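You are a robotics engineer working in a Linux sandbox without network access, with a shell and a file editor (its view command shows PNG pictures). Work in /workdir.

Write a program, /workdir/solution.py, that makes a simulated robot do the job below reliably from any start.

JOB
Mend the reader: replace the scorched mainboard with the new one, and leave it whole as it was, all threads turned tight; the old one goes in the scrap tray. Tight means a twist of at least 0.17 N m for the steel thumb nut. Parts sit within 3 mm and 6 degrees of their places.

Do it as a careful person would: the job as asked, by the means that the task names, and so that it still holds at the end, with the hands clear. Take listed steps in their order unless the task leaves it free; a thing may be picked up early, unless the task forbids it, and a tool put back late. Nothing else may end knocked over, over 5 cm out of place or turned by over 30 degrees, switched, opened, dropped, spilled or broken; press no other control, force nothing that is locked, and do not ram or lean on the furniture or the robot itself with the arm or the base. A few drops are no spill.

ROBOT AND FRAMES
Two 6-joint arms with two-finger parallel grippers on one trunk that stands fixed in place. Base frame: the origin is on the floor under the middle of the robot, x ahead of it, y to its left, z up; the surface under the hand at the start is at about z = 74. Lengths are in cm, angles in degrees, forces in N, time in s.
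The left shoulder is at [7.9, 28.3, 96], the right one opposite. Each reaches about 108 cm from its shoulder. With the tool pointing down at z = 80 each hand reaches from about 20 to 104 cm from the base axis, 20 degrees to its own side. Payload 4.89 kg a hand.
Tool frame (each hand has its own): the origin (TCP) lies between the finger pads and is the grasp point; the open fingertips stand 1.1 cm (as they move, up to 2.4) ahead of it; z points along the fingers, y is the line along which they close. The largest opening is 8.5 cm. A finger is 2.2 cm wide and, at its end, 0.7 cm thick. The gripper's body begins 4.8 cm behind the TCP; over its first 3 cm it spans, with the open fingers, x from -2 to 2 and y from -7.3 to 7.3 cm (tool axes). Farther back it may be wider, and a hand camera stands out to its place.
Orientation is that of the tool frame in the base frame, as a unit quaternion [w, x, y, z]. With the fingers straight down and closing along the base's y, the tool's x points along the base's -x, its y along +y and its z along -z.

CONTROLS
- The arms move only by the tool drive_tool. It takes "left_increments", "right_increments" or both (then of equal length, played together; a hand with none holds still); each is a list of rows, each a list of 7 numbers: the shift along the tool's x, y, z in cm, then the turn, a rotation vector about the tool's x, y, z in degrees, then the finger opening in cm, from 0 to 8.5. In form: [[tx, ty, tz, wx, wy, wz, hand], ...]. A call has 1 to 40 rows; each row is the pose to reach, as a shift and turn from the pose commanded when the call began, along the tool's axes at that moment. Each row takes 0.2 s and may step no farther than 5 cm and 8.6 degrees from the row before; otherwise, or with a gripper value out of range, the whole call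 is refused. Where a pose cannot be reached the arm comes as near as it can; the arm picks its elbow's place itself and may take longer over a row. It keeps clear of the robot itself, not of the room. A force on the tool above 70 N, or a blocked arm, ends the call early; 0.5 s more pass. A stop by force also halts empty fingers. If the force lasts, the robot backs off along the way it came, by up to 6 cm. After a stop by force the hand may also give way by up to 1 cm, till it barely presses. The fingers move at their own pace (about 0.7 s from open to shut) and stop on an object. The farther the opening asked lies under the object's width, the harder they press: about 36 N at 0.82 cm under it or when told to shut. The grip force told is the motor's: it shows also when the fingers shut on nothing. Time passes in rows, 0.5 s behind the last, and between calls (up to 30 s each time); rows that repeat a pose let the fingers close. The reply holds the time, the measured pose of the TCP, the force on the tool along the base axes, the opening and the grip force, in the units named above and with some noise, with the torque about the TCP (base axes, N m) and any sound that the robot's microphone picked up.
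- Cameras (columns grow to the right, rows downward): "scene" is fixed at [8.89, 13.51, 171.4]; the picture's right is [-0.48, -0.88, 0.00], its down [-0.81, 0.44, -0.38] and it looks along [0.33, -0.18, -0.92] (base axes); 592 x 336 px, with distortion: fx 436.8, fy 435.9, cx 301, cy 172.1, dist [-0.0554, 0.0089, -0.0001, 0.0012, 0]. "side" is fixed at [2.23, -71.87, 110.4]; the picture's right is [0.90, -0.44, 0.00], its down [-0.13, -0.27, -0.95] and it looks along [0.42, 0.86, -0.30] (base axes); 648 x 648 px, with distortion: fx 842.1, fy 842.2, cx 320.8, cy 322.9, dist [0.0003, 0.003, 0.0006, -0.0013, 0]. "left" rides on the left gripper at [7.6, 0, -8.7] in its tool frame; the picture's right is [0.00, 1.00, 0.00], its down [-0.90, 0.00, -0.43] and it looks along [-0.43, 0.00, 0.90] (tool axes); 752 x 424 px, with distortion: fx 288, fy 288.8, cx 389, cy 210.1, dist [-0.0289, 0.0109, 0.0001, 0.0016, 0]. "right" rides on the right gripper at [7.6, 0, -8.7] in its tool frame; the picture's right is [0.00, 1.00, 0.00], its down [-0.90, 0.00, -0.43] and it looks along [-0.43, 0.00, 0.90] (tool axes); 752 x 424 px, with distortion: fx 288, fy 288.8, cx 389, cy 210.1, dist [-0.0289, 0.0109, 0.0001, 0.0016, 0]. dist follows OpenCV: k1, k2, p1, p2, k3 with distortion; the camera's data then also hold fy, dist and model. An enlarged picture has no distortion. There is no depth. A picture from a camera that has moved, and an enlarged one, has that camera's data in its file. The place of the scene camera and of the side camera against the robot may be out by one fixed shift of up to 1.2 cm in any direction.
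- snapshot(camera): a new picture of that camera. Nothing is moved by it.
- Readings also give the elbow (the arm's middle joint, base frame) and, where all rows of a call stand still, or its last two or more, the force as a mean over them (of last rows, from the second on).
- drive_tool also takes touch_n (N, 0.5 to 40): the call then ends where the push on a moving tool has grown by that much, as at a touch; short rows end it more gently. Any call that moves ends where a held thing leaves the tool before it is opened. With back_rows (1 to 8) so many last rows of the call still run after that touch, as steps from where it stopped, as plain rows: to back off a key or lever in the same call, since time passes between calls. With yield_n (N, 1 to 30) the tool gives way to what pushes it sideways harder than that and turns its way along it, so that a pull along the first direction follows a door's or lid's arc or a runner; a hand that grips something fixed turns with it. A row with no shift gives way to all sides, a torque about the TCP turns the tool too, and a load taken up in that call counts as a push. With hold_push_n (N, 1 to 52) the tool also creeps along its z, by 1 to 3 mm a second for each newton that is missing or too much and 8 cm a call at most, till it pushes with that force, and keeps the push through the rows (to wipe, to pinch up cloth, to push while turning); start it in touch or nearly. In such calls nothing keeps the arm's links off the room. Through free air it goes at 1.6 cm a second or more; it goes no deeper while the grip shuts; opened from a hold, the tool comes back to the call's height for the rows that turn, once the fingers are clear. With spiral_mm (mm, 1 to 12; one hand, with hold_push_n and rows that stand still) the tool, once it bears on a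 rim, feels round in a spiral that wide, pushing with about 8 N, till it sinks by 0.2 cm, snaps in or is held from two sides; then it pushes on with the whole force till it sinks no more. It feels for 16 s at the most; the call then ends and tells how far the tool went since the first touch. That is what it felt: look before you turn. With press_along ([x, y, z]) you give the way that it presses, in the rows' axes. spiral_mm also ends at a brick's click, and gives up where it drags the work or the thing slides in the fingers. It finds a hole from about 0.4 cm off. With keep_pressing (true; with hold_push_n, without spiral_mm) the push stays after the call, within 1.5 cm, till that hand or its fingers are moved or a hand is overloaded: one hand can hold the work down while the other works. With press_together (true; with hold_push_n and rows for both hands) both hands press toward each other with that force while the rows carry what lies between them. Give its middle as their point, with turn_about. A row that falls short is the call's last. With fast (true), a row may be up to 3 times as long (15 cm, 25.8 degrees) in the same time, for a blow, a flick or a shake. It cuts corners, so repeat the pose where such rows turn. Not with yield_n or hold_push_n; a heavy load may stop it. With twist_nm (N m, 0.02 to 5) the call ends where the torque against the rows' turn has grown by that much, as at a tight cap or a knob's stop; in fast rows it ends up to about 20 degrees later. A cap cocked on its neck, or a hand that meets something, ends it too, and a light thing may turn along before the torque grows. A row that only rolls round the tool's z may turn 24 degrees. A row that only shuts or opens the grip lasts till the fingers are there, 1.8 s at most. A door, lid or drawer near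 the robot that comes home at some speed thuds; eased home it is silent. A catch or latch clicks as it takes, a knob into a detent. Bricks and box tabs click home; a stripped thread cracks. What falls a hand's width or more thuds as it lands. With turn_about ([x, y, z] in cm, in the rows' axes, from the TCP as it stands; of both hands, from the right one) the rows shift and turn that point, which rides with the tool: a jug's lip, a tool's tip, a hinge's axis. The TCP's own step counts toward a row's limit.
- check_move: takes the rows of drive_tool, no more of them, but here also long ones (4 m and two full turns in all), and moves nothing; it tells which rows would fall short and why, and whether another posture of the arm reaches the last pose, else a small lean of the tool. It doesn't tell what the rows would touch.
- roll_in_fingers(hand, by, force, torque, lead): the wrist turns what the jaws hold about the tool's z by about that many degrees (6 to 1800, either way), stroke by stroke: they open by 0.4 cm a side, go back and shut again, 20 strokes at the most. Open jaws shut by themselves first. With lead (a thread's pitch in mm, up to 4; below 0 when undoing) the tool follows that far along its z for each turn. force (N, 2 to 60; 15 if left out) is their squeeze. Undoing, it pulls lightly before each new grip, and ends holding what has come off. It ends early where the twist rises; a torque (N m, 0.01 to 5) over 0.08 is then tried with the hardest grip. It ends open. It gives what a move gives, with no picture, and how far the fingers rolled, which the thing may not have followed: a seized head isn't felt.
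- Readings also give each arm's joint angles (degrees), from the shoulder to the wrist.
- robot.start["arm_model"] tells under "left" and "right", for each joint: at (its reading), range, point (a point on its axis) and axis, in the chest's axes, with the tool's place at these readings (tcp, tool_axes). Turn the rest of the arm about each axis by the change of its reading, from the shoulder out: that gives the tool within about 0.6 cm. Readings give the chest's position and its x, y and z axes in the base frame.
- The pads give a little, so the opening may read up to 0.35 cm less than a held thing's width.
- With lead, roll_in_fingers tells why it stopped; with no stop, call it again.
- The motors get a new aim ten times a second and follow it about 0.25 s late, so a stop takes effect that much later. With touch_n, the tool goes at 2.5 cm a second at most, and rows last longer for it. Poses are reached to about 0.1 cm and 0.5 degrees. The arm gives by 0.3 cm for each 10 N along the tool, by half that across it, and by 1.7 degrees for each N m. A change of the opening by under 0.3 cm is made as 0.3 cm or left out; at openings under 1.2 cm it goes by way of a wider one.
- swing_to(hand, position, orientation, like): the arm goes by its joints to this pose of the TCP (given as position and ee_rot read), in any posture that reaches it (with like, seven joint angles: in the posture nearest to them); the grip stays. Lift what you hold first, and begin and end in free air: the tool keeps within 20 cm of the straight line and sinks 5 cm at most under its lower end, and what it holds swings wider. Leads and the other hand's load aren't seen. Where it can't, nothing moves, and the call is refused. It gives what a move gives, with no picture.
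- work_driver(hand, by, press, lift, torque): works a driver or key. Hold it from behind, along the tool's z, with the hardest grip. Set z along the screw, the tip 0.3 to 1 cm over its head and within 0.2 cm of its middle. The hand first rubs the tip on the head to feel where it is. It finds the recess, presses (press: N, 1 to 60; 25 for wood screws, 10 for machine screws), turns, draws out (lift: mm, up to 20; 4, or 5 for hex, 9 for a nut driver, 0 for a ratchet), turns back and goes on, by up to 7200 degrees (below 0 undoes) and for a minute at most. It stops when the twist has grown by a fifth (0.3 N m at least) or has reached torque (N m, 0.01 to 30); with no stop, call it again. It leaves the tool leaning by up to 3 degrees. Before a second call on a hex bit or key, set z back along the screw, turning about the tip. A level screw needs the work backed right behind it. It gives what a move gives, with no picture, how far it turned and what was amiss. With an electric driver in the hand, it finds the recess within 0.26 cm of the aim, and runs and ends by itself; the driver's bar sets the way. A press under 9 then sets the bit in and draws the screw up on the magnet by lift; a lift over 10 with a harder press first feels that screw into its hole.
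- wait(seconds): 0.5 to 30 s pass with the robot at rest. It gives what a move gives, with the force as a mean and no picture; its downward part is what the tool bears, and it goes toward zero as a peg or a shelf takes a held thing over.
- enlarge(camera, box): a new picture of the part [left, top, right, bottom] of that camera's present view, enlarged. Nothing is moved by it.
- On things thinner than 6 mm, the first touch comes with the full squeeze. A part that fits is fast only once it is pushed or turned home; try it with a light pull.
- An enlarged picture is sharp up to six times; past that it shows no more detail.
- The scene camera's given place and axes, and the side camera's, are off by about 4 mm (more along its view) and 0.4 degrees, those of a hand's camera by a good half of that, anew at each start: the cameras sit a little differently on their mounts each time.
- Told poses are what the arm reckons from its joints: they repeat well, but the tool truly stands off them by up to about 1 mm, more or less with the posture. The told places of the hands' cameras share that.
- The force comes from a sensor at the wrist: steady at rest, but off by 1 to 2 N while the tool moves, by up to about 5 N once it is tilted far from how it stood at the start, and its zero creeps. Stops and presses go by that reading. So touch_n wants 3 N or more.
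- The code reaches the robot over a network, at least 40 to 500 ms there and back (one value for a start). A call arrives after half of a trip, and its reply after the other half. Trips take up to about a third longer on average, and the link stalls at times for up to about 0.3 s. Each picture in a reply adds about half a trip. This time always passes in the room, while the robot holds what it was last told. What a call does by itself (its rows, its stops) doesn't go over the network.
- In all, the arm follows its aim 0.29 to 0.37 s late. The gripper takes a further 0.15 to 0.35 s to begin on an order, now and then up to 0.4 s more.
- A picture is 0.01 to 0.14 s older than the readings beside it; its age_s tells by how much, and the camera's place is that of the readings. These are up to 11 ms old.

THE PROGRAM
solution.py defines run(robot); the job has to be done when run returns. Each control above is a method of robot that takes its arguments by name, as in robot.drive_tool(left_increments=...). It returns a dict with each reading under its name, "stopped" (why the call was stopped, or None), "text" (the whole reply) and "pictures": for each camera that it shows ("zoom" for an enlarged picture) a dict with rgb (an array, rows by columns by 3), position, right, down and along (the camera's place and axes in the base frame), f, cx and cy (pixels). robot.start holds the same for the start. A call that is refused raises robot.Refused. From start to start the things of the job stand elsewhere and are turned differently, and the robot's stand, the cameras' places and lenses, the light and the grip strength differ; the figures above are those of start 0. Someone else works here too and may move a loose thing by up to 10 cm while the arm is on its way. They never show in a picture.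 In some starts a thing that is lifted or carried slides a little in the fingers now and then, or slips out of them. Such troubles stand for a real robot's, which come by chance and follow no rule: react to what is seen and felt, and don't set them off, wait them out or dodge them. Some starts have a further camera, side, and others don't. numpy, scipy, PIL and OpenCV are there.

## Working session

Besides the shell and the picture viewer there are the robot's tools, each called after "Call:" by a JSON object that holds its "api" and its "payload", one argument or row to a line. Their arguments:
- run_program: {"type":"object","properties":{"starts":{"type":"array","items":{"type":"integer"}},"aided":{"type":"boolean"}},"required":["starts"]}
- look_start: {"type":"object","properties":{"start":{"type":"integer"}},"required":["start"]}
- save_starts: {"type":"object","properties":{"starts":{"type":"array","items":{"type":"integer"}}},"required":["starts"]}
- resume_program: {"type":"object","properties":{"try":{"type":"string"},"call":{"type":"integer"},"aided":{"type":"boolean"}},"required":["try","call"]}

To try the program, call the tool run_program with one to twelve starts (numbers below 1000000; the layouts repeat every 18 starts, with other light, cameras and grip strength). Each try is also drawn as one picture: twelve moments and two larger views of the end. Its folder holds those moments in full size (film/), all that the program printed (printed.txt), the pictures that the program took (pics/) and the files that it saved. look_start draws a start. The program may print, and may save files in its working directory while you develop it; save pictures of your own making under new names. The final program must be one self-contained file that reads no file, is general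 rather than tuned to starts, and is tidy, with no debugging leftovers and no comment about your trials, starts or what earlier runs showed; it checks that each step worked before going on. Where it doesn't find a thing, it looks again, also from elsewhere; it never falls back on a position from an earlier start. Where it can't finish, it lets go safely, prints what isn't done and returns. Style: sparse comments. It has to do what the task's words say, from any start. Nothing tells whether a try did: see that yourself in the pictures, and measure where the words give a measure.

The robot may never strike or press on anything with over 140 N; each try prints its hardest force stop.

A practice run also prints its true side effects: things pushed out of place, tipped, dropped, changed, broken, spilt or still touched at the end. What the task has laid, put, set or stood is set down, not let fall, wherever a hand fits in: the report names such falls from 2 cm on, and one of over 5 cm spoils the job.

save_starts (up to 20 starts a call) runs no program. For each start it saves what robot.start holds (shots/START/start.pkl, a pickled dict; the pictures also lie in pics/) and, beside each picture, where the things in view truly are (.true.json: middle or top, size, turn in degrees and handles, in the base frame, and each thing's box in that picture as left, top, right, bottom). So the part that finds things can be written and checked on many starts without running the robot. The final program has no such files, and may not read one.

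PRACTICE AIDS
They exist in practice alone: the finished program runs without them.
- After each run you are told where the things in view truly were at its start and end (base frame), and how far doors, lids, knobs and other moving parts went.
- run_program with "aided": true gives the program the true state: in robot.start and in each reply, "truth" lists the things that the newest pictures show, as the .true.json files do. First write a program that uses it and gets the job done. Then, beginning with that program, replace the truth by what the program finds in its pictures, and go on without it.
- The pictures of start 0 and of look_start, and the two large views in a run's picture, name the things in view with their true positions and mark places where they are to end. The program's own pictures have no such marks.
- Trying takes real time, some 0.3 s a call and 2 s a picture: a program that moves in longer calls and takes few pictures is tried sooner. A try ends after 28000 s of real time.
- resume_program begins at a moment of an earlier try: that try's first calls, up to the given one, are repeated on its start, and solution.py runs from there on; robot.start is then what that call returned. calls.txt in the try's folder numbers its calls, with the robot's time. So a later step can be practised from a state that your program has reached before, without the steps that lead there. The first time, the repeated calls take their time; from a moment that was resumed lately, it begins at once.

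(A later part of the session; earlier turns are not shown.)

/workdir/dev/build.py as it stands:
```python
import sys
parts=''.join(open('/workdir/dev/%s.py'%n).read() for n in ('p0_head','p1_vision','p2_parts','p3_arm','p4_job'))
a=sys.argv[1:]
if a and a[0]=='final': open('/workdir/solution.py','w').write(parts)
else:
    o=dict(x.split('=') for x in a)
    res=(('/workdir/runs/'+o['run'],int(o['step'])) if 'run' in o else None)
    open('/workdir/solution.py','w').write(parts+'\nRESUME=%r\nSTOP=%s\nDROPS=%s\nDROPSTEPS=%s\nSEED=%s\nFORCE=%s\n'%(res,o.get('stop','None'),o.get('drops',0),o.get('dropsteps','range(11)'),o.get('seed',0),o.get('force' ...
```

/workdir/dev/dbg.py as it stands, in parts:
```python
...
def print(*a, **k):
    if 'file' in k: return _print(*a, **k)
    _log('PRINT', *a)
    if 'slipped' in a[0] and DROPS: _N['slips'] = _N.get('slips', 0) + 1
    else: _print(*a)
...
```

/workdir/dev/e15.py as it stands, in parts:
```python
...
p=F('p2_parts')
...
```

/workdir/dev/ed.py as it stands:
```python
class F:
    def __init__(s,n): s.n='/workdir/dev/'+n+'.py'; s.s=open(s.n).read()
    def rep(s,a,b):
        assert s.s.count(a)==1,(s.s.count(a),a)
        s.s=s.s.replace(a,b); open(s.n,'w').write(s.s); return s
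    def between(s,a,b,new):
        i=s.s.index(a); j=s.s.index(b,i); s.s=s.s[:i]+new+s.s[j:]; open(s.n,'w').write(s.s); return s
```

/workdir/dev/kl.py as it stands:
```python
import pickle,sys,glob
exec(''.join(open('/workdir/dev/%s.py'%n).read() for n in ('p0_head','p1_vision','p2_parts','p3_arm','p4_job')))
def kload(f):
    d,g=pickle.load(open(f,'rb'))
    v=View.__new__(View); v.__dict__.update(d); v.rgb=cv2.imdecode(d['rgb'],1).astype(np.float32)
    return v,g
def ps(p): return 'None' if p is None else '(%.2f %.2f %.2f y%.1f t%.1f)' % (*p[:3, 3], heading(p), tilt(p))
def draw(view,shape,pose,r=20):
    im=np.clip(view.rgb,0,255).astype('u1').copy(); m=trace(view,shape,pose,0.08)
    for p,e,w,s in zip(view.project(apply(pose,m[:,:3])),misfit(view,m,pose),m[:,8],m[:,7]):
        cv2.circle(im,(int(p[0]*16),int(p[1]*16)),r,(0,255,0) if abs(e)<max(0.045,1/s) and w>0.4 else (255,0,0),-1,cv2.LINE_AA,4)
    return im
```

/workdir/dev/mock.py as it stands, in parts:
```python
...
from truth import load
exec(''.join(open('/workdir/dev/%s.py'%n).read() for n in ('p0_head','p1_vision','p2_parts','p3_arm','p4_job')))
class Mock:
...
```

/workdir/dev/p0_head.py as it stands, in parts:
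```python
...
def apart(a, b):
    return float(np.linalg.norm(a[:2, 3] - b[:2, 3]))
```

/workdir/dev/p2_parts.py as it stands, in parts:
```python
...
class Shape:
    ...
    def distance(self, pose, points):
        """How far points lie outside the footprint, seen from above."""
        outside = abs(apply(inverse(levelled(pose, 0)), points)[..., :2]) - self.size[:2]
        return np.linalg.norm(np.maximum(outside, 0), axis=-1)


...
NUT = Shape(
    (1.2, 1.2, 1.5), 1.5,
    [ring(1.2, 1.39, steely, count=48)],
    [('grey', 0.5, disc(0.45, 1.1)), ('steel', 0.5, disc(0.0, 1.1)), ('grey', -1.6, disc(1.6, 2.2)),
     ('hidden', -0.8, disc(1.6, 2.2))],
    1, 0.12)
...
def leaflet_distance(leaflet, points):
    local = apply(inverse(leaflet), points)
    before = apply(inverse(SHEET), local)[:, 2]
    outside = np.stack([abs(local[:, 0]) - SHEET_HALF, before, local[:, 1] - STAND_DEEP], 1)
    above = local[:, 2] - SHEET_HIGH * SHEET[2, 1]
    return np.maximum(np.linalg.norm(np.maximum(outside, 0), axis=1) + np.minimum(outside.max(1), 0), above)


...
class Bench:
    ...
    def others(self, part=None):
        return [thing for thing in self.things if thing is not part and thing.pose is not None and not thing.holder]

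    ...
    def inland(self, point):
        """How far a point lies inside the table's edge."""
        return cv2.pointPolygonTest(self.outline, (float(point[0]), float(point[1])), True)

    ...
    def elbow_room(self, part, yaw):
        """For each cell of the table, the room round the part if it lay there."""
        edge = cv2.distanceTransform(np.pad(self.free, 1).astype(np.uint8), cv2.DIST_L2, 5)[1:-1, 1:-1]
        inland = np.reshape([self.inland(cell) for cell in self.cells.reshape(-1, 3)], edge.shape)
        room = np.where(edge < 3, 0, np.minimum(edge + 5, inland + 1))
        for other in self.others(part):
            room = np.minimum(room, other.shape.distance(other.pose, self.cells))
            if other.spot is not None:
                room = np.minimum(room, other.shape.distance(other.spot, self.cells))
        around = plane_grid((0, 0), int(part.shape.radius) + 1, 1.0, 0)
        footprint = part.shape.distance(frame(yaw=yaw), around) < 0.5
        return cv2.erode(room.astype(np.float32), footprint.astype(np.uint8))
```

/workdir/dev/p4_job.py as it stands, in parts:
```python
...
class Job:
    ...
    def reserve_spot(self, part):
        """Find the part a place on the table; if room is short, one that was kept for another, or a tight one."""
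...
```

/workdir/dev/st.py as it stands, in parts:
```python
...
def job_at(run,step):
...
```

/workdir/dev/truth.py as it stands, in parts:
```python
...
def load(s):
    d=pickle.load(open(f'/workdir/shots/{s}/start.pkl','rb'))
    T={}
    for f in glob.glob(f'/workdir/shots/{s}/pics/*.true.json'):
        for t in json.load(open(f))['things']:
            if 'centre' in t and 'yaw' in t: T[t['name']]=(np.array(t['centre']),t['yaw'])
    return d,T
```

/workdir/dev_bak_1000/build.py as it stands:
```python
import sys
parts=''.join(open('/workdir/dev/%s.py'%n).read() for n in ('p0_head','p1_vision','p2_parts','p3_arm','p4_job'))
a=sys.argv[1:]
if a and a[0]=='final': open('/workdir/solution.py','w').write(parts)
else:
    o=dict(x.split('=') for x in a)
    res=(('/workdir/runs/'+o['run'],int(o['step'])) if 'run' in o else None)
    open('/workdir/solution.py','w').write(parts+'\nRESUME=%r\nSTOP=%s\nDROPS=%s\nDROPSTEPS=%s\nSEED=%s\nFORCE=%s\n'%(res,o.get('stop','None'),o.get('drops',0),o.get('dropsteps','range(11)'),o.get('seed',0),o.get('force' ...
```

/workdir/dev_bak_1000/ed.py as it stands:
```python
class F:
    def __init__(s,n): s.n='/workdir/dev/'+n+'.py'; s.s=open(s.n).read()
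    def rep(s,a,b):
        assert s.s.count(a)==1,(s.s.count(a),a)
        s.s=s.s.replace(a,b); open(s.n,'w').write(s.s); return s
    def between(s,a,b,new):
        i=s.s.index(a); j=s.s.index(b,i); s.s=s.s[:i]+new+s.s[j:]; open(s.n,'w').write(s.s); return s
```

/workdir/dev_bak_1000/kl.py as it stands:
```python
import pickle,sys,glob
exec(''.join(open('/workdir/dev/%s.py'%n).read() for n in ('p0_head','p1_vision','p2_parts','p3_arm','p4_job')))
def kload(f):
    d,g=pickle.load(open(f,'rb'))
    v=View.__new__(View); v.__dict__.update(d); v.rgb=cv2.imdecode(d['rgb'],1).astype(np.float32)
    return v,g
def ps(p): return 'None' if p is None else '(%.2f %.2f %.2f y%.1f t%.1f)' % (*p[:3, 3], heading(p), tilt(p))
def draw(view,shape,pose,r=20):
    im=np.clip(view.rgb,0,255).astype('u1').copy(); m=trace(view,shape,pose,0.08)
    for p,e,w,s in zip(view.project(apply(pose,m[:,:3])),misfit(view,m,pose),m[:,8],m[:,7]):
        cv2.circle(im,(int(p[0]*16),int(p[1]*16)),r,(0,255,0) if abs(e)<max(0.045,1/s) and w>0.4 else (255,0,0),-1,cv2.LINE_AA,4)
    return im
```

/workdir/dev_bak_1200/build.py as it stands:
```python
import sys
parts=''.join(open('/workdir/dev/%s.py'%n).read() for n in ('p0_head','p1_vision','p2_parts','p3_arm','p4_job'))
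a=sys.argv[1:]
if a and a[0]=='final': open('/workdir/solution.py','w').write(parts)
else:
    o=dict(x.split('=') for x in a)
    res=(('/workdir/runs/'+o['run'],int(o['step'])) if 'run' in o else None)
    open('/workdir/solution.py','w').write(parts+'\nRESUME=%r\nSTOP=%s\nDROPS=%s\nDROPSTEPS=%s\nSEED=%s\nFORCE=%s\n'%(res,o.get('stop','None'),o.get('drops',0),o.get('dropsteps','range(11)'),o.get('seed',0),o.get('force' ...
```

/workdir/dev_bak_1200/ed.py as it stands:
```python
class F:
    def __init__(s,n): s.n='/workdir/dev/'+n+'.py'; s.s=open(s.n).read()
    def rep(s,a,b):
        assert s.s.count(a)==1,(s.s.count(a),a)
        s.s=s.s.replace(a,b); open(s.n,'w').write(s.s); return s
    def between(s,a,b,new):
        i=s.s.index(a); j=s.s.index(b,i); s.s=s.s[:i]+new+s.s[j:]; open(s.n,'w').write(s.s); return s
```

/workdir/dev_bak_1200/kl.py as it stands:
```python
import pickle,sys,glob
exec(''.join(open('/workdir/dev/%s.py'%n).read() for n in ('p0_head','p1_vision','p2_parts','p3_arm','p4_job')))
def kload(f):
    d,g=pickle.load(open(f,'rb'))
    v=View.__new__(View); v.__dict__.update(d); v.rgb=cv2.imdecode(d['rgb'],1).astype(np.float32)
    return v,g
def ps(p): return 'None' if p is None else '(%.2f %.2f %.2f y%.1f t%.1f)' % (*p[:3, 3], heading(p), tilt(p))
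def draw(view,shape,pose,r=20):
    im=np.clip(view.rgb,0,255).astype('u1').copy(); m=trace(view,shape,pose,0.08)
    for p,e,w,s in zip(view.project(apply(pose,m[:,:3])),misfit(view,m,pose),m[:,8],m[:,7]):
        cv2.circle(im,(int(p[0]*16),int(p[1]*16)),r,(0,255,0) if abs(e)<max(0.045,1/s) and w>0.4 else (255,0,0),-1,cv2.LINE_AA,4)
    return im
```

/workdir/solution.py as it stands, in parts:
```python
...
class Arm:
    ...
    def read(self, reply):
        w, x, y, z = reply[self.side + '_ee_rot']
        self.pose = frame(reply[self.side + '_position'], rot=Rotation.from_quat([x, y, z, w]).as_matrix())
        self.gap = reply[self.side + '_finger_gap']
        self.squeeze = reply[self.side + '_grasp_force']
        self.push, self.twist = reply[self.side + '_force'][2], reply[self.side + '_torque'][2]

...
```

```bash
cd /workdir/runs/030_start1050 && grep -v "refine\|choose" log.txt | awk '/===== 2/{p=1} p' | grep -B8 -A22 "DROP second" | cut -c1-165
```

```text
[  78  211.4]     l 14  [66.84 26.14 81.36] w160 t0.1 gap 2.34 40.9 F [-0.5, -1.2, -0.1] T [0.18, 0.08, -0.04]  
[  79  217.1]     l 17  [66.87 26.13 81.35] w-160 t0.3 gap 2.42 41.4 F [0.2, -1.1, -0.2] T [0.16, 0.01, 0.0]  
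[  80  220.6]     l 14  [66.86 26.12 81.43] w160 t0.0 gap 2.42 41.6 F [0.6, -1.0, 0.3] T [0.17, 0.11, -0.05]  
[  81  221.8]     l 6 {'touch_n': 3} [66.86 26.12 81.43] w160 t0.1 gap 2.42 41.4 F [0.2, -0.9, 0.4] T [0.18, 0.1, -0.01] stopped in row 3 (left hand): the force on t
[  82  228.0]     l 17  [66.88 26.11 81.45] w-160 t0.1 gap 2.31 40.9 F [0.3, -0.3, -0.4] T [0.07, 0.04, 0.0]  
[  83  231.4]     l 14  [66.88 26.1  81.52] w160 t0.2 gap 2.31 41.4 F [0.2, -1.6, 0.0] T [0.24, -0.01, -0.01]  
[  84  233.3]     l 6 {'touch_n': 3} [66.95 26.11 82.01] w160 t0.2 gap 2.31 41.0 F [-0.3, -0.2, -0.6] T [0.03, -0.08, 0.0]  
[  85  235.0]     l 5 {'touch_n': 7} [66.89 26.1  83.33] w160 t0.2 gap 2.31 41.1 F [0.8, -0.4, -0.6] T [0.05, 0.1, -0.03]  
[  85  235.0] DROP second thumb nut 12 of 13
[  86  239.4]     l 16  [54.05 11.16 83.18] w122 t0.3 gap 2.73 0.0 F [0.5, -0.8, -0.1] T [0.12, 0.08, -0.01]  ['heard: thud, thud, thud']
[  86  239.4] PRINT Trying again: the second thumb nut slipped from the fingers.
[  86  239.4] withdraw
[  87  240.7]     l 1  [54.05 11.16 83.18] w122 t0.3 gap 3.53 0.0 F [0.3, -0.9, 0.0] T [0.13, 0.05, -0.01]  ['heard: thud, thud']
[  88  242.1]     l 4  [54.1  11.18 88.1 ] w122 t0.3 gap 3.53 0.0 F [0.3, -0.8, -0.1] T [0.1, 0.02, -0.02]  
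[  89  243.0]     r 1  [ 41.96 -26.97 102.02] w-2 t0.0 gap 8.5 0.0 F [0.3, 0.1, -0.8] T [-0.03, 0.03, 0.01]  
[  89  243.0]    -> left  [54.06 11.17 76.92] w129 t0 width 2.38 cost 0.0 crowd 0.0 sink 0.00 stretch 45.8 room 12.7
[  89  243.0] find left second thumb nut 
[  90  245.0]     l 6  [52.39 15.76 88.11] w125 t0.5 gap 3.53 0.1 F [0.5, -1.1, 0.7] T [0.18, 0.06, -0.01]  
[  90  245.0] measure left second thumb nut  
[  91  245.0]    -> second thumb nut None from (54.06 11.17 74.00 y-55.1 t0.0) anyhow
[  92  245.0]       search 14 74.0 (43.30 5.57 74.00 y0.0 t0.0) 0.24 (51.10 4.73 74.00 y0.0 t0.0) 0.21 (51.10 5.93 74.00 y0.0 t0.0) 0.19
[  92  245.0]       search 14 76.0 (51.70 5.45 76.00 y0.0 t0.0) 0.19 (44.38 6.05 76.00 y0.0 t0.0) 0.19 (51.70 6.65 76.00 y0.0 t0.0) 0.17
[  92  245.0]       search 14 78.0 (66.82 25.13 78.00 y0.0 t0.0) 0.25 (56.26 13.97 78.00 y0.0 t0.0) 0.24 (57.46 13.97 78.00 y0.0 t0.0) 0.22
[  92  245.0]       search 14 79.6 (63.10 20.57 79.60 y0.0 t0.0) 0.31 (64.18 19.97 79.60 y0.0 t0.0) 0.29 (63.22 18.29 79.60 y0.0 t0.0) 0.27
[  93  249.5]     l 9  [ 52.3   15.76 100.12] w125 t0.5 gap 3.53 0.1 F [0.0, -0.2, 0.4] T [0.04, -0.02, -0.02]  
[  94  249.5]       search 26 74.0 (76.84 11.99 74.00 y0.0 t0.0) 0.99 (39.22 3.89 74.00 y0.0 t0.0) 0.38 (39.76 4.97 74.00 y0.0 t0.0) 0.33
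[  94  249.5]       search 26 76.0 (75.58 11.81 76.00 y0.0 t0.0) 0.99 (39.94 4.07 76.00 y0.0 t0.0) 0.35 (40.66 5.33 76.00 y0.0 t0.0) 0.33
[  94  249.5]       search 26 78.0 (74.32 11.63 78.00 y0.0 t0.0) 0.95 (41.56 5.69 78.00 y0.0 t0.0) 0.32 (41.02 4.61 78.00 y0.0 t0.0) 0.31
[  94  249.5]       search 26 79.6 (73.24 11.45 79.60 y0.0 t0.0) 0.89 (56.32 13.97 79.60 y0.0 t0.0) 0.30 (42.10 5.87 79.60 y0.0 t0.0) 0.30
[  95  249.5]       search 30 74.0 (76.62 12.13 74.00 y0.0 t0.0) 0.99 (53.94 27.61 74.00 y0.0 t0.0) 0.52 (35.40 33.01 74.00 y0.0 t0.0) 0.50
[  95  249.5]       search 30 76.0 (76.44 11.77 76.00 y0.0 t0.0) 0.99 (54.12 26.89 76.00 y0.0 t0.0) 0.54 (35.94 32.29 76.00 y0.0 t0.0) 0.50
```

```bash
cd /workdir/dev && cat st.py | head -20; cat > t_in.py <<'E'
from kl import *
import glob
for r in sorted(glob.glob('/workdir/runs/030_start*')):
    st=pickle.load(open(r+'/state1.pkl','rb'))
    inl=lambda p:cv2.pointPolygonTest(st['outline'],(float(p[0]),float(p[1])),True)
    T=st['things']; h=T[0]['pose']
    print(r[-4:],'edge x %.0f'%st['outline'][:,0,0].min(),'reader inland %.0f'%inl(h[:3,3]),' '.join('%s(%.0f,%.0f) in %.0f d %.0f'%(n,*T[i]['spot'][:2,3],inl(T[i]['spot'][:3,3]),apart(T[i]['spot'],T[i]['pose'])) for n,i in (('n1',7),('n2',8),('bar',4),('cov',3)) if T[i]['spot'] is not None))
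E
python t_in.py
```

```text
exec(open('/workdir/dev/kl.py').read())
from truth import load
def job_at(run,step):
    st=pickle.load(open('/workdir/runs/%s/state%d.pkl'%(run,step),'rb'))
    d,T=load(0); d=dict(d); d['pictures']=st['pictures']
    class R: start=d
    job=Job(R)
    for t,x in zip(job.bench.things,st['things']): t.__dict__.update(x)
    for a,x in zip(job.arms,st['arms']): a.__dict__.update(x); a.pose=frame(a.rest_at,rot=DOWN)
    job.bench.leaflet,job.bench.free,job.bench.outline=st['leaflet'],st['free'],st['outline']
    return job
1042 edge x 24 reader inland 26 n1(37,14) in 13 d 16 n2(44,23) in 20 d 7 bar(58,34) in 23 d 24 cov(47,35) in 22 d 24
1043 edge x 48 reader inland 22 n1(66,0) in 18 d 13 n2(61,34) in 13 d 13 bar(56,19) in 8 d 14 cov(88,34) in 17 d 24
1048 edge x 24 reader inland 18 n1(45,27) in 21 d 21 n2(40,-2) in 16 d 20 bar(31,3) in 7 d 14 cov(56,33) in 25 d 25
1049 edge x 24 reader inland 14 n1(30,-3) in 6 d 9 n2(49,23) in 25 d 12 bar(45,-1) in 21 d 12 cov(48,34) in 23 d 26
1050 edge x 48 reader inland 16 n1(77,12) in 29 d 16 n2(55,7) in 7 d 22 bar(56,31) in 8 d 13 cov(87,31) in 26 d 25
1051 edge x 43 reader inland 24 n1(71,28) in 28 d 25 n2(56,-3) in 13 d 23 bar(52,10) in 9 d 15 cov(58,31) in 15 d 24
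1052 edge x 43 reader inland 23 n1(60,31) in 17 d 24 n2(50,30) in 7 d 18 bar(52,15) in 9 d 14 cov(84,33) in 26 d 26
1053 edge x 43 reader inland 18 n1(70,-4) in 27 d 16 n2(56,-2) in 13 d 23 bar(49,15) in 6 d 12 cov(52,34) in 9 d 22
1054 edge x 43 reader inland 23 n1(68,33) in 25 d 24 n2(62,-1) in 19 d 23 bar(51,6) in 8 d 18 cov(52,28) in 9 d 19
1055 edge x 62 reader inland 16 n1(85,13) in 23 d 20 n2(67,20) in 5 d 19 bar(70,11) in 8 d 12 cov(80,28) in 18 d 27
1056 edge x 34 reader inland 18 n1(40,18) in 6 d 13 n2(65,8) in 31 d 16 bar(68,33) in 26 d 25 cov(50,35) in 16 d 21
1057 edge x 24 reader inland 15 n1(51,23) in 27 d 18 n2(30,3) in 6 d 22 bar(53,11) in 29 d 15 cov(50,35) in 23 d 21
```

```bash
cd /workdir/dev && cat > t_in.py <<'E'
from st import *
for r in range(1042,1060):
    run='030_start%d'%r if r in (1042,1043) or 1048<=r<=1057 else '029_start%d'%(r if r<1048 else r-18)
    job=job_at(run,1); b=job.bench
    for t in b.things: t.spot=None
    for p in (job.cover,job.bar,*job.nuts): job.reserve_spot(p)
    def room(p): return min(o.shape.distance(q,p.spot[:3,3]) for o in b.others(p) for q in (o.pose,o.spot) if q is not None)-1.2
    print(r%18,' '.join('(%.0f,%.0f) in %2.0f d %2.0f room %.0f leaf %2.0f |'%(*p.spot[:2,3],b.inland(p.spot[:3,3]),apart(p.spot,p.pose),room(p),leaflet_distance(b.leaflet,[p.spot[:3,3]])[0]) for p in job.nuts))
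E
python t_in.py > /tmp/a.txt; python - <<'E'
from ed import F
f=F('p2_parts')
f.rep("""        room = np.where(edge < 3, 0, np.minimum(edge + 5, inland + 1))
""","""        inland *= 0.45 if part.shape is NUT else 1.0  # a nut rolls
        room = np.where(edge < 3, 0, np.minimum(edge + 5, inland + 1))
""")
E
python t_in.py > /tmp/b.txt; diff /tmp/a.txt /tmp/b.txt | grep "^[<>]" | sort -k2,2n -s
```

```text
< 1 (48,12) in  9 d 16 room 9 leaf 30 | (65,28) in 26 d 12 room 6 leaf 14 |
> 1 (52,15) in 13 d 15 room 6 leaf 26 | (65,28) in 26 d 12 room 6 leaf 14 |
< 2 (31,9) in  6 d 12 room 5 leaf 27 | (49,12) in 24 d 20 room 5 leaf 11 |
> 2 (49,12) in 24 d  8 room 5 leaf 11 | (56,-13) in 31 d 44 room 7 leaf  8 |
< 5 (30,-3) in  6 d  9 room 5 leaf 21 | (49,23) in 25 d 12 room 3 leaf  8 |
> 5 (49,23) in 25 d 23 room 3 leaf  8 | (33,-6) in  9 d 22 room 5 leaf 19 |
< 6 (77,12) in 29 d 16 room 9 leaf  8 | (55,7) in  7 d 22 room 7 leaf 28 |
> 6 (77,12) in 29 d 16 room 9 leaf  8 | (53,21) in  5 d 15 room 2 leaf 30 |
< 7 (71,28) in 28 d 25 room 6 leaf  9 | (56,-3) in 13 d 23 room 8 leaf 22 |
> 7 (71,28) in 28 d 25 room 6 leaf  9 | (70,-9) in 27 d 24 room 7 leaf  9 |
< 8 (60,31) in 17 d 24 room 8 leaf 27 | (50,30) in  7 d 18 room 7 leaf 35 |
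> 8 (61,31) in 18 d 24 room 9 leaf 26 | (78,18) in 33 d 13 room 6 leaf  9 |
< 9 (70,-4) in 27 d 16 room 10 leaf  8 | (56,-2) in 13 d 23 room 8 leaf 20 |
> 9 (70,-4) in 27 d 16 room 9 leaf  8 | (59,-2) in 16 d 22 room 8 leaf 18 |
< 11 (85,13) in 23 d 20 room 5 leaf  8 | (67,20) in  5 d 19 room 5 leaf 23 |
> 11 (85,13) in 23 d 20 room 4 leaf  8 | (79,15) in 17 d  9 room 3 leaf 13 |
< 12 (40,18) in  6 d 13 room 6 leaf 28 | (65,8) in 31 d 16 room 8 leaf  8 |
> 12 (65,8) in 31 d 16 room 8 leaf  8 | (43,23) in  9 d 12 room 5 leaf 25 |
< 13 (51,23) in 27 d 18 room 3 leaf  9 | (30,3) in  6 d 22 room 6 leaf 30 |
> 13 (51,23) in 27 d 18 room 3 leaf  9 | (62,-20) in 27 d 48 room 9 leaf  7 |
< 15 (76,-5) in 15 d 10 room 4 leaf 24 | (70,30) in  9 d 29 room 9 leaf 33 |
> 15 (76,-5) in 15 d 10 room 4 leaf 24 | (72,19) in 11 d 20 room 6 leaf 26 |
< 17 (66,0) in 18 d 13 room 10 leaf 16 | (61,34) in 13 d 13 room 8 leaf 28 |
> 17 (67,1) in 19 d 12 room 9 leaf 15 | (65,34) in 17 d 11 room 7 leaf 26 |
```

```bash
cd /workdir/dev && python - <<'E'
from ed import F
f=F('p2_parts')
f.rep("""        inland *= 0.45 if part.shape is NUT else 1.0  # a nut rolls
""","")
E
diff -r /workdir/dev /workdir/dev_bak_1200 -q | grep "p[0-9]_"; python build.py final; cd /workdir; python -c "import ast;ast.parse(open('solution.py').read())"; grep -n "#" solution.py | cut -c1-150; grep -n -i "open(\|pickle\|imwrite\|truth\|debug\|trial\|start [0-9]" solution.py; grep -n "print(" solution.py | grep -v without_print | cut -c1-150; grep -v "refine\|choose" runs/030_start1056/log.txt | grep -B7 -A1 "TROUBLE in insert the new board did not\|TROUBLE in set_down the first thumb nut did not" | cut -c1-160
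```

```text
24:# ---------------------------------------------------------------- poses
85:# ---------------------------------------------------------------- pictures
199:# ---------------------------------------------------------------- edges
408:# ---------------------------------------------------------------- the parts (origin under the middle)
533:NUT_RESTS = {0: 1.0, 44: 1.2, 90: 1.2, 180: 0.5}  # the tilts at which it can lie, and the height of its middle
608:# The leaflet leans on a stand; its origin is the middle of its foot, y points to the back.
656:# ---------------------------------------------------------------- the bench
742:# ---------------------------------------------------------------- the arms
751:GIVE = 0.038  # cm for each newton along the tool
1017:# ---------------------------------------------------------------- the job
1024:SLACK = 0.55  # how much higher than planned the fingers may take a part
1026:# pose: the one that the part is taken to have; a makeshift grasp only serves to lay the part down anew
1120:    # ------------------------------------------------------------ finding things
1304:    # ------------------------------------------------------------ choosing grips and places
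1396:    # ------------------------------------------------------------ taking and laying down
1622:    # ------------------------------------------------------------ the thumb nuts
1698:    # ------------------------------------------------------------ the whole
1605:                print(f'Trying again: {trouble}.')
1727:                    print(f'While clearing the {arm.side} hand: {trouble}.')
1737:        print('The reader is mended: new board in, both nuts tight, the old board in the scrap tray.')
1739:        print(f'Stopped, as {failure}. Not done: ' + '; '.join(name for name, _ in steps) + '.')
[ 237  598.1]     r 24 {'hold_push_n': 8} [52.09 12.58 77.55] w-150 t0.5 gap 5.59 21.1 F [-0.7, -0.2, 2.2] T [0.02, -0.06, 0.03]  
[ 237  598.1] wiggle right 
[ 239  605.0]     r 1  [52.06 12.53 77.53] w-150 t0.6 gap 5.59 20.6 F [-1.1, 0.2, 0.1] T [-0.02, -0.11, 0.0]  
[ 239  605.0]     r 24 {'hold_push_n': 8} [52.06 12.53 77.53] w-150 t0.6 gap 5.59 20.6 F [-1.1, 0.2, 0.1] T [-0.02, -0.11, 0.0]  
[ 239  605.0] wiggle right 
[ 241  611.8]     r 1  [52.08 12.54 77.5 ] w-150 t0.6 gap 5.59 20.7 F [-1.1, -0.6, 2.8] T [0.05, -0.09, 0.0]  
[ 241  611.8]     r 24 {'hold_push_n': 8} [52.08 12.54 77.5 ] w-150 t0.6 gap 5.59 20.7 F [-1.1, -0.6, 2.8] T [0.05, -0.09, 0.0]  
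[ 241  611.8] TROUBLE in insert the new board did not go down into its place
[ 241  611.8] PRINT Trying again: the new board did not go down into its place.
--
[ 408 1027.5] reserve_spot first thumb nut
[ 408 1027.5]    -> (43.00 23.00 74.00 y120.0 t0.0)
[ 408 1027.5] set_down left 
[ 409 1031.4]     l 18  [42.31 24.15 82.78] w98 t44.0 gap 2.31 34.1 F [0.7, -1.0, 0.4] T [0.12, 0.13, 0.05]  
[ 410 1032.6]     l 13 {'touch_n': 5} [42.32 24.16 82.77] w98 t44.0 gap 2.31 34.5 F [0.6, -0.8, 0.6] T [0.12, 0.13, 0.05]  
[ 411 1034.1]     l 40 {'touch_n': 4} [42.32 24.16 82.77] w98 t44.0 gap 2.31 34.3 F [0.7, -0.8, 0.5] T [0.12, 0.14, 0.05]  
[ 412 1035.2]     l 36 {'touch_n': 4} [42.32 24.16 82.77] w98 t44.0 gap 2.31 33.8 F [0.8, -0.9, 0.4] T [0.12, 0.14, 0.04]  
[ 412 1035.2] TROUBLE in set_down the first thumb nut did not meet a level place
[ 412 1035.2] TROUBLE in lay_aside the first thumb nut did not meet a level place
```

Call:
{"api": "run_program", "payload": {
  "starts": [360018,360019,360020,360021,360022,360023,360024,360025,360026,360027,360028,360029]
}}

```text
start 360018: the program ran to its end; ended at 849 s after 368 calls; force stops 0; side effects: none; picture: runs/031_start360018/film.png
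truly, at the start (base frame, cm): reader housing middle [39.4, 14.5, 76.7], turned -117.0 degrees; mainboard middle [40.0, -5.5, 75.9], turned -3.0 degrees; yellow cover middle [39.7, 15.1, 77.8], turned -117.0 degrees; steel thumb nut middle [42.5, 20.6, 78.8], turned -117.0 degrees; steel thumb nut middle [37.0, 9.7, 78.8], turned -117.0 degrees; scrap tray top [36.0, -20.3, 74.4], turned -90.0 degrees; spare rest middle [40.0, -5.5, 74.7], turned -93.0 degrees; leaflet middle [72.7, 16.3, 87.3], turned -74.0 degrees; scrap tray middle [36.0, -20.3, 75.3], turned -90.0 degrees
truly, at the end (base frame, cm): reader housing middle [40.1, 14.0, 76.7], turned -118.0 degrees; mainboard middle [40.5, 14.6, 76.1], turned -27.0 degrees; white clamp bar middle [40.4, 14.6, 77.1], turned -118.0 degrees; yellow cover middle [40.4, 14.6, 77.8], turned -118.0 degrees; steel thumb nut middle [43.3, 20.0, 78.8], turned -23.0 degrees; steel thumb nut middle [37.6, 9.2, 78.8], turned -41.0 degrees; scorched mainboard middle [36.1, -20.3, 74.9], turned -89.0 degrees; scrap tray top [36.0, -20.3, 74.4], turned -90.0 degrees; scrap tray middle [36.0, -20.3, 75.3], turned -90.0 degrees; spare rest middle [40.0, -5.5, 74.7], turned -93.0 degrees; leaflet middle [72.7, 16.3, 87.3], turned -74.0 degrees
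Trying again: the clamp bar slipped from the fingers.
The reader is mended: new board in, both nuts tight, the old board in the scrap tray.

start 360019: the program ran to its end; ended at 885 s after 378 calls; force stops 0; side effects: none; picture: runs/031_start360019/film.png
truly, at the start (base frame, cm): reader housing middle [63.3, 9.2, 76.7], turned -109.0 degrees; mainboard middle [74.4, -18.9, 75.9], turned 8.0 degrees; yellow cover middle [63.5, 9.8, 77.8], turned -109.0 degrees; steel thumb nut middle [65.5, 15.5, 78.8], turned -109.0 degrees; steel thumb nut middle [61.5, 4.0, 78.8], turned -109.0 degrees; scrap tray top [51.0, -20.3, 74.4], turned -90.0 degrees; scrap tray middle [51.0, -20.3, 75.3], turned -90.0 degrees; spare rest middle [74.4, -18.9, 74.7], turned -82.0 degrees
truly, at the end (base frame, cm): reader housing middle [63.9, 8.6, 76.7], turned -108.0 degrees; mainboard middle [64.1, 9.2, 76.1], turned -17.0 degrees; white clamp bar middle [64.0, 9.3, 77.1], turned -108.0 degrees; yellow cover middle [64.0, 9.2, 77.8], turned -108.0 degrees; steel thumb nut middle [65.9, 15.1, 78.8], turned -40.0 degrees; steel thumb nut middle [62.2, 3.4, 78.8], turned -20.0 degrees; scorched mainboard middle [51.1, -20.3, 74.9], turned -90.0 degrees; scrap tray top [51.0, -20.3, 74.4], turned -90.0 degrees; scrap tray middle [51.0, -20.3, 75.3], turned -90.0 degrees; spare rest middle [74.4, -18.9, 74.7], turned -82.0 degrees
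Trying again: the clamp bar slipped from the fingers.
The reader is mended: new board in, both nuts tight, the old board in the scrap tray.

start 360020: the program ran to its end; ended at 792 s after 337 calls; force stops 0; side effects: none; picture: runs/031_start360020/film.png
truly, at the start (base frame, cm): reader housing middle [37.2, 19.5, 76.7], turned -48.0 degrees; mainboard middle [44.4, -17.4, 75.9], turned 1.0 degrees; yellow cover middle [36.7, 20.0, 77.8], turned -48.0 degrees; steel thumb nut middle [32.7, 24.5, 78.8], turned -48.0 degrees; steel thumb nut middle [40.8, 15.5, 78.8], turned -48.0 degrees; scrap tray top [42.8, -1.7, 74.4], turned -173.0 degrees; leaflet middle [71.9, 2.4, 87.3], turned -82.0 degrees; scrap tray middle [42.8, -1.7, 75.3], turned -173.0 degrees; spare rest middle [44.4, -17.4, 74.7], turned -89.0 degrees
truly, at the end (base frame, cm): reader housing middle [37.2, 19.4, 76.7], turned -48.0 degrees; mainboard middle [36.7, 19.9, 76.1], turned 42.0 degrees; white clamp bar middle [36.7, 19.8, 77.1], turned -48.0 degrees; yellow cover middle [36.7, 19.9, 77.8], turned -48.0 degrees; steel thumb nut middle [32.7, 24.4, 78.8], turned 19.0 degrees; steel thumb nut middle [40.8, 15.3, 78.8], turned 37.0 degrees; scorched mainboard middle [42.7, -1.7, 74.9], turned 7.0 degrees; scrap tray top [42.8, -1.7, 74.4], turned -173.0 degrees; spare rest middle [44.4, -17.4, 74.7], turned -89.0 degrees; scrap tray middle [42.8, -1.7, 75.3], turned -173.0 degrees
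The reader is mended: new board in, both nuts tight, the old board in the scrap tray.

start 360021: the program ran to its end; ended at 920 s after 351 calls; force stops 0; side effects: none; picture: runs/031_start360021/film.png
truly, at the start (base frame, cm): reader housing middle [44.3, 6.6, 76.7], turned -134.0 degrees; mainboard middle [53.4, -10.9, 75.9], turned -1.0 degrees; yellow cover middle [44.7, 7.1, 77.8], turned -134.0 degrees; steel thumb nut middle [49.0, 11.4, 78.8], turned -134.0 degrees; steel thumb nut middle [40.4, 2.7, 78.8], turned -134.0 degrees; scrap tray top [36.0, -20.3, 74.4], turned -90.0 degrees; spare rest middle [53.4, -10.9, 74.7], turned -91.0 degrees; leaflet middle [71.8, 7.1, 87.3], turned -97.0 degrees; scrap tray middle [36.0, -20.3, 75.3], turned -90.0 degrees
truly, at the end (base frame, cm): reader housing middle [45.2, 6.7, 76.7], turned -134.0 degrees; mainboard middle [45.8, 7.1, 76.1], turned -45.0 degrees; white clamp bar middle [45.7, 7.2, 77.1], turned -135.0 degrees; yellow cover middle [45.7, 7.1, 77.8], turned -135.0 degrees; steel thumb nut middle [50.0, 11.5, 78.8], turned -42.0 degrees; steel thumb nut middle [41.4, 2.8, 78.8], turned -57.0 degrees; scorched mainboard middle [36.1, -20.4, 74.9], turned -90.0 degrees; scrap tray top [36.0, -20.3, 74.4], turned -90.0 degrees; scrap tray middle [36.0, -20.3, 75.3], turned -90.0 degrees; spare rest middle [53.4, -10.9, 74.7], turned -91.0 degrees
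The reader is mended: new board in, both nuts tight, the old board in the scrap tray.

start 360022: the program ran to its end; ended at 869 s after 353 calls; force stops 0; side effects: none; picture: runs/031_start360022/film.png
truly, at the start (base frame, cm): reader housing middle [42.7, 10.7, 76.7], turned -79.0 degrees; mainboard middle [49.6, -9.3, 75.9], turned 8.0 degrees; yellow cover middle [42.5, 11.3, 77.8], turned -79.0 degrees; steel thumb nut middle [41.4, 17.3, 78.8], turned -79.0 degrees; steel thumb nut middle [43.7, 5.3, 78.8], turned -79.0 degrees; scrap tray top [36.0, -20.3, 74.4], turned -90.0 degrees; leaflet middle [70.1, 0.1, 87.3], turned -95.0 degrees; spare rest middle [49.6, -9.3, 74.7], turned -82.0 degrees; scrap tray middle [36.0, -20.3, 75.3], turned -90.0 degrees
truly, at the end (base frame, cm): reader housing middle [42.4, 10.2, 76.7], turned -80.0 degrees; mainboard middle [42.3, 10.9, 76.1], turned 10.0 degrees; white clamp bar middle [42.4, 10.9, 77.1], turned -79.0 degrees; yellow cover middle [42.3, 10.8, 77.8], turned -80.0 degrees; steel thumb nut middle [41.2, 16.8, 78.8], turned 5.0 degrees; steel thumb nut middle [43.4, 4.8, 78.8], turned 2.0 degrees; scorched mainboard middle [35.9, -20.3, 74.9], turned 90.0 degrees; scrap tray top [36.0, -20.3, 74.4], turned -90.0 degrees; scrap tray middle [36.0, -20.3, 75.3], turned -90.0 degrees; spare rest middle [49.6, -9.3, 74.7], turned -82.0 degrees; leaflet middle [70.1, 0.1, 87.3], turned -95.0 degrees
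The reader is mended: new board in, both nuts tight, the old board in the scrap tray.

start 360023: the program ran to its end; ended at 826 s after 356 calls; force stops 0; side effects: none; picture: runs/031_start360023/film.png
truly, at the start (base frame, cm): reader housing middle [38.1, 8.8, 76.7], turned -144.0 degrees; mainboard middle [55.4, -15.4, 75.9], turned -9.0 degrees; yellow cover middle [38.6, 9.2, 77.8], turned -144.0 degrees; steel thumb nut middle [43.6, 12.7, 78.8], turned -144.0 degrees; steel thumb nut middle [33.7, 5.6, 78.8], turned -144.0 degrees; scrap tray top [36.0, -20.3, 74.4], turned -90.0 degrees; spare rest middle [55.4, -15.4, 74.7], turned -99.0 degrees; leaflet middle [66.5, 16.5, 87.3], turned -100.0 degrees; scrap tray middle [36.0, -20.3, 75.3], turned -90.0 degrees
truly, at the end (base frame, cm): reader housing middle [37.7, 8.8, 76.7], turned -145.0 degrees; mainboard middle [38.2, 9.2, 76.1], turned -55.0 degrees; white clamp bar middle [38.1, 9.2, 77.1], turned -145.0 degrees; yellow cover middle [38.1, 9.2, 77.8], turned -145.0 degrees; steel thumb nut middle [43.2, 12.7, 78.8], turned -33.0 degrees; steel thumb nut middle [33.2, 5.7, 78.8], turned -68.0 degrees; scorched mainboard middle [36.0, -20.2, 74.9], turned -90.0 degrees; scrap tray top [36.0, -20.3, 74.4], turned -90.0 degrees; scrap tray middle [36.0, -20.3, 75.3], turned -90.0 degrees; spare rest middle [55.4, -15.4, 74.7], turned -99.0 degrees; leaflet middle [66.5, 16.5, 87.3], turned -100.0 degrees
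The reader is mended: new board in, both nuts tight, the old board in the scrap tray.

start 360024: the program ran to its end; ended at 821 s after 343 calls; force stops 0; side effects: none; picture: runs/031_start360024/film.png
truly, at the start (base frame, cm): reader housing middle [63.8, 20.0, 76.7], turned -117.0 degrees; mainboard middle [69.0, -23.6, 75.9], turned -9.0 degrees; yellow cover middle [64.1, 20.6, 77.8], turned -117.0 degrees; steel thumb nut middle [66.8, 26.0, 78.8], turned -117.0 degrees; steel thumb nut middle [61.3, 15.1, 78.8], turned -117.0 degrees; scrap tray top [69.1, -2.6, 74.4], turned -21.0 degrees; scrap tray middle [69.1, -2.6, 75.3], turned -21.0 degrees; spare rest middle [69.0, -23.6, 74.7], turned -99.0 degrees
truly, at the end (base frame, cm): reader housing middle [64.2, 20.2, 76.7], turned -117.0 degrees; mainboard middle [64.5, 20.7, 76.1], turned -27.0 degrees; white clamp bar middle [64.5, 20.8, 77.1], turned -117.0 degrees; yellow cover middle [64.5, 20.8, 77.8], turned -117.0 degrees; steel thumb nut middle [67.3, 26.2, 78.8], turned -43.0 degrees; steel thumb nut middle [61.6, 15.4, 78.8], turned -48.0 degrees; scorched mainboard middle [69.1, -2.7, 74.9], turned -21.0 degrees; scrap tray top [69.1, -2.6, 74.4], turned -21.0 degrees; spare rest middle [69.0, -23.6, 74.7], turned -99.0 degrees; spray bottle trigger middle [29.2, -64.6, 102.5], turned to -0.0 degrees (shut 0.0, open 20.0)
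truly, parts that move: spray bottle trigger turns from 0 (shut) to 20 (open) degrees: -0 at the start, -0 to -0 on the way, -0 at the end
The reader is mended: new board in, both nuts tight, the old board in the scrap tray.

start 360025: the program ran to its end; ended at 822 s after 345 calls; force stops 0; side effects: none; picture: runs/031_start360025/film.png
truly, at the start (base frame, cm): reader housing middle [67.0, 9.0, 76.7], turned -119.0 degrees; mainboard middle [69.5, -22.5, 75.9], turned -15.0 degrees; yellow cover middle [67.3, 9.6, 77.8], turned -119.0 degrees; steel thumb nut middle [70.2, 14.9, 78.8], turned -119.0 degrees; steel thumb nut middle [64.4, 4.2, 78.8], turned -119.0 degrees; scrap tray top [56.0, -20.3, 74.4], turned -90.0 degrees; scrap tray middle [56.0, -20.3, 75.3], turned -90.0 degrees; spare rest middle [69.5, -22.5, 74.7], turned -105.0 degrees; leaflet middle [89.8, 5.5, 87.3], turned -92.0 degrees
truly, at the end (base frame, cm): reader housing middle [67.4, 8.7, 76.7], turned -118.0 degrees; mainboard middle [67.7, 9.3, 76.1], turned -28.0 degrees; white clamp bar middle [67.7, 9.3, 77.1], turned -118.0 degrees; yellow cover middle [67.7, 9.2, 77.8], turned -118.0 degrees; steel thumb nut middle [70.5, 14.6, 78.8], turned -54.0 degrees; steel thumb nut middle [64.8, 3.9, 78.8], turned -36.0 degrees; scorched mainboard middle [56.0, -20.3, 74.9], turned -90.0 degrees; scrap tray top [56.0, -20.3, 74.4], turned -90.0 degrees; scrap tray middle [56.0, -20.3, 75.3], turned -90.0 degrees; spare rest middle [69.5, -22.5, 74.7], turned -105.0 degrees
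The reader is mended: new board in, both nuts tight, the old board in the scrap tray.

start 360026: the program ran to its end; ended at 868 s after 364 calls; force stops 0; side effects: none; picture: runs/031_start360026/film.png
truly, at the start (base frame, cm): reader housing middle [67.0, 12.6, 76.7], turned -80.0 degrees; mainboard middle [68.4, -9.4, 75.9], turned 11.0 degrees; yellow cover middle [66.9, 13.2, 77.8], turned -80.0 degrees; steel thumb nut middle [65.8, 19.2, 78.8], turned -80.0 degrees; steel thumb nut middle [68.0, 7.2, 78.8], turned -80.0 degrees; scrap tray top [56.0, -20.3, 74.4], turned -90.0 degrees; scrap tray middle [56.0, -20.3, 75.3], turned -90.0 degrees; spare rest middle [68.4, -9.4, 74.7], turned -79.0 degrees
truly, at the end (base frame, cm): reader housing middle [66.9, 12.7, 76.7], turned -80.0 degrees; mainboard middle [66.8, 13.4, 76.1], turned 10.0 degrees; yellow cover middle [66.8, 13.3, 77.8], turned -80.0 degrees; steel thumb nut middle [65.7, 19.4, 78.8], turned -8.0 degrees; steel thumb nut middle [67.9, 7.4, 78.8], turned 25.0 degrees; scorched mainboard middle [56.1, -20.3, 74.9], turned 90.0 degrees; scrap tray top [56.0, -20.3, 74.4], turned -90.0 degrees; scrap tray middle [56.0, -20.3, 75.3], turned -90.0 degrees; spare rest middle [68.4, -9.4, 74.7], turned -79.0 degrees
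Trying again: the first thumb nut is no longer where it was.
The reader is mended: new board in, both nuts tight, the old board in the scrap tray.

start 360027: the program ran to its end; ended at 855 s after 366 calls; force stops 0; side effects: none; picture: runs/031_start360027/film.png
truly, at the start (base frame, cm): reader housing middle [60.9, 12.8, 76.7], turned -102.0 degrees; mainboard middle [84.5, -14.4, 75.9], turned 28.0 degrees; yellow cover middle [61.0, 13.5, 77.8], turned -102.0 degrees; steel thumb nut middle [62.3, 19.4, 78.8], turned -102.0 degrees; steel thumb nut middle [59.8, 7.5, 78.8], turned -102.0 degrees; scrap tray top [56.0, -20.3, 74.4], turned -90.0 degrees; scrap tray middle [56.0, -20.3, 75.3], turned -90.0 degrees; leaflet middle [85.0, 15.0, 87.3], turned -77.0 degrees; spare rest middle [84.5, -14.4, 74.7], turned -62.0 degrees
truly, at the end (base frame, cm): reader housing middle [61.6, 13.1, 76.7], turned -102.0 degrees; mainboard middle [61.8, 13.8, 76.1], turned -12.0 degrees; white clamp bar middle [61.8, 13.8, 77.1], turned -102.0 degrees; yellow cover middle [61.8, 13.7, 77.8], turned -102.0 degrees; steel thumb nut middle [63.0, 19.7, 78.8], turned -5.0 degrees; steel thumb nut middle [60.5, 7.8, 78.8], turned -14.0 degrees; scorched mainboard middle [56.1, -20.3, 74.9], turned -90.0 degrees; scrap tray top [56.0, -20.3, 74.4], turned -90.0 degrees; scrap tray middle [56.0, -20.3, 75.3], turned -90.0 degrees
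Trying again: the cover slipped from the fingers.
The reader is mended: new board in, both nuts tight, the old board in the scrap tray.

start 360028: the program ran to its end; ended at 943 s after 362 calls; force stops 0; side effects: none; picture: runs/031_start360028/film.png
truly, at the start (base frame, cm): reader housing middle [65.8, 14.2, 76.7], turned -99.0 degrees; mainboard middle [73.3, -11.6, 75.9], turned -17.0 degrees; yellow cover middle [65.9, 14.9, 77.8], turned -99.0 degrees; steel thumb nut middle [66.8, 20.9, 78.8], turned -99.0 degrees; steel thumb nut middle [65.0, 8.8, 78.8], turned -99.0 degrees; scrap tray top [56.0, -20.3, 74.4], turned -90.0 degrees; spare rest middle [73.3, -11.6, 74.7], turned -107.0 degrees; scrap tray middle [56.0, -20.3, 75.3], turned -90.0 degrees; leaflet middle [92.2, 14.7, 87.3], turned -80.0 degrees
truly, at the end (base frame, cm): reader housing middle [66.3, 14.8, 76.7], turned -98.0 degrees; mainboard middle [66.4, 15.5, 76.1], turned -8.0 degrees; white clamp bar middle [66.5, 15.4, 77.1], turned -98.0 degrees; yellow cover middle [66.5, 15.5, 77.8], turned -98.0 degrees; steel thumb nut middle [67.3, 21.5, 78.8], turned 0.0 degrees; steel thumb nut middle [65.6, 9.5, 78.8], turned -36.0 degrees; scorched mainboard middle [56.1, -20.3, 74.9], turned -90.0 degrees; scrap tray top [56.0, -20.3, 74.4], turned -90.0 degrees; scrap tray middle [56.0, -20.3, 75.3], turned -90.0 degrees; spare rest middle [73.3, -11.6, 74.7], turned -107.0 degrees
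The reader is mended: new board in, both nuts tight, the old board in the scrap tray.

start 360029: the program ran to its end; ended at 408 s after 137 calls; force stops 0; side effects: none; picture: runs/031_start360029/film.png
truly, at the start (base frame, cm): reader housing middle [77.8, 0.9, 76.7], turned -123.0 degrees; mainboard middle [98.6, -20.1, 75.9], turned -16.0 degrees; yellow cover middle [78.2, 1.5, 77.8], turned -123.0 degrees; steel thumb nut middle [81.4, 6.6, 78.8], turned -123.0 degrees; steel thumb nut middle [74.9, -3.7, 78.8], turned -123.0 degrees; scrap tray top [76.0, -20.3, 74.4], turned -90.0 degrees; scrap tray middle [76.0, -20.3, 75.3], turned -90.0 degrees; leaflet middle [103.4, 12.7, 87.3], turned -86.0 degrees
truly, at the end (base frame, cm): reader housing middle [77.7, 0.9, 76.7], turned -122.0 degrees; mainboard middle [98.6, -20.1, 75.9], turned -16.0 degrees; yellow cover middle [78.1, 1.4, 77.8], turned -122.0 degrees; steel thumb nut middle [81.4, 6.6, 78.8], turned -122.0 degrees; steel thumb nut middle [79.0, 6.8, 78.8], turned -62.0 degrees; scrap tray top [76.0, -20.3, 74.4], turned -90.0 degrees; spray bottle middle [43.0, -68.0, 93.5], turned -110.0 degrees; scrap tray middle [76.0, -20.3, 75.3], turned -90.0 degrees
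Trying again: the first thumb nut slipped from the fingers.
Trying again: the first thumb nut had to be drawn into the open.
Trying again: the first thumb nut had to be drawn into the open.
Trying again: the first thumb nut had to be drawn into the open.
Trying again: the first thumb nut had to be drawn into the open.
Trying again: the first thumb nut had to be drawn into the open.
Trying again: the first thumb nut had to be drawn into the open.
Trying again: the first thumb nut had to be drawn into the open.
Trying again: the first thumb nut had to be drawn into the open.
Stopped, as the first thumb nut had to be drawn into the open. Not done: take off the first thumb nut; take off the second thumb nut; take off the cover; take off the clamp bar; put the scorched board in the scrap tray; fit the new board; fit the clamp bar; fit the cover; screw the first thumb nut tight; screw the second thumb nut tight.
```

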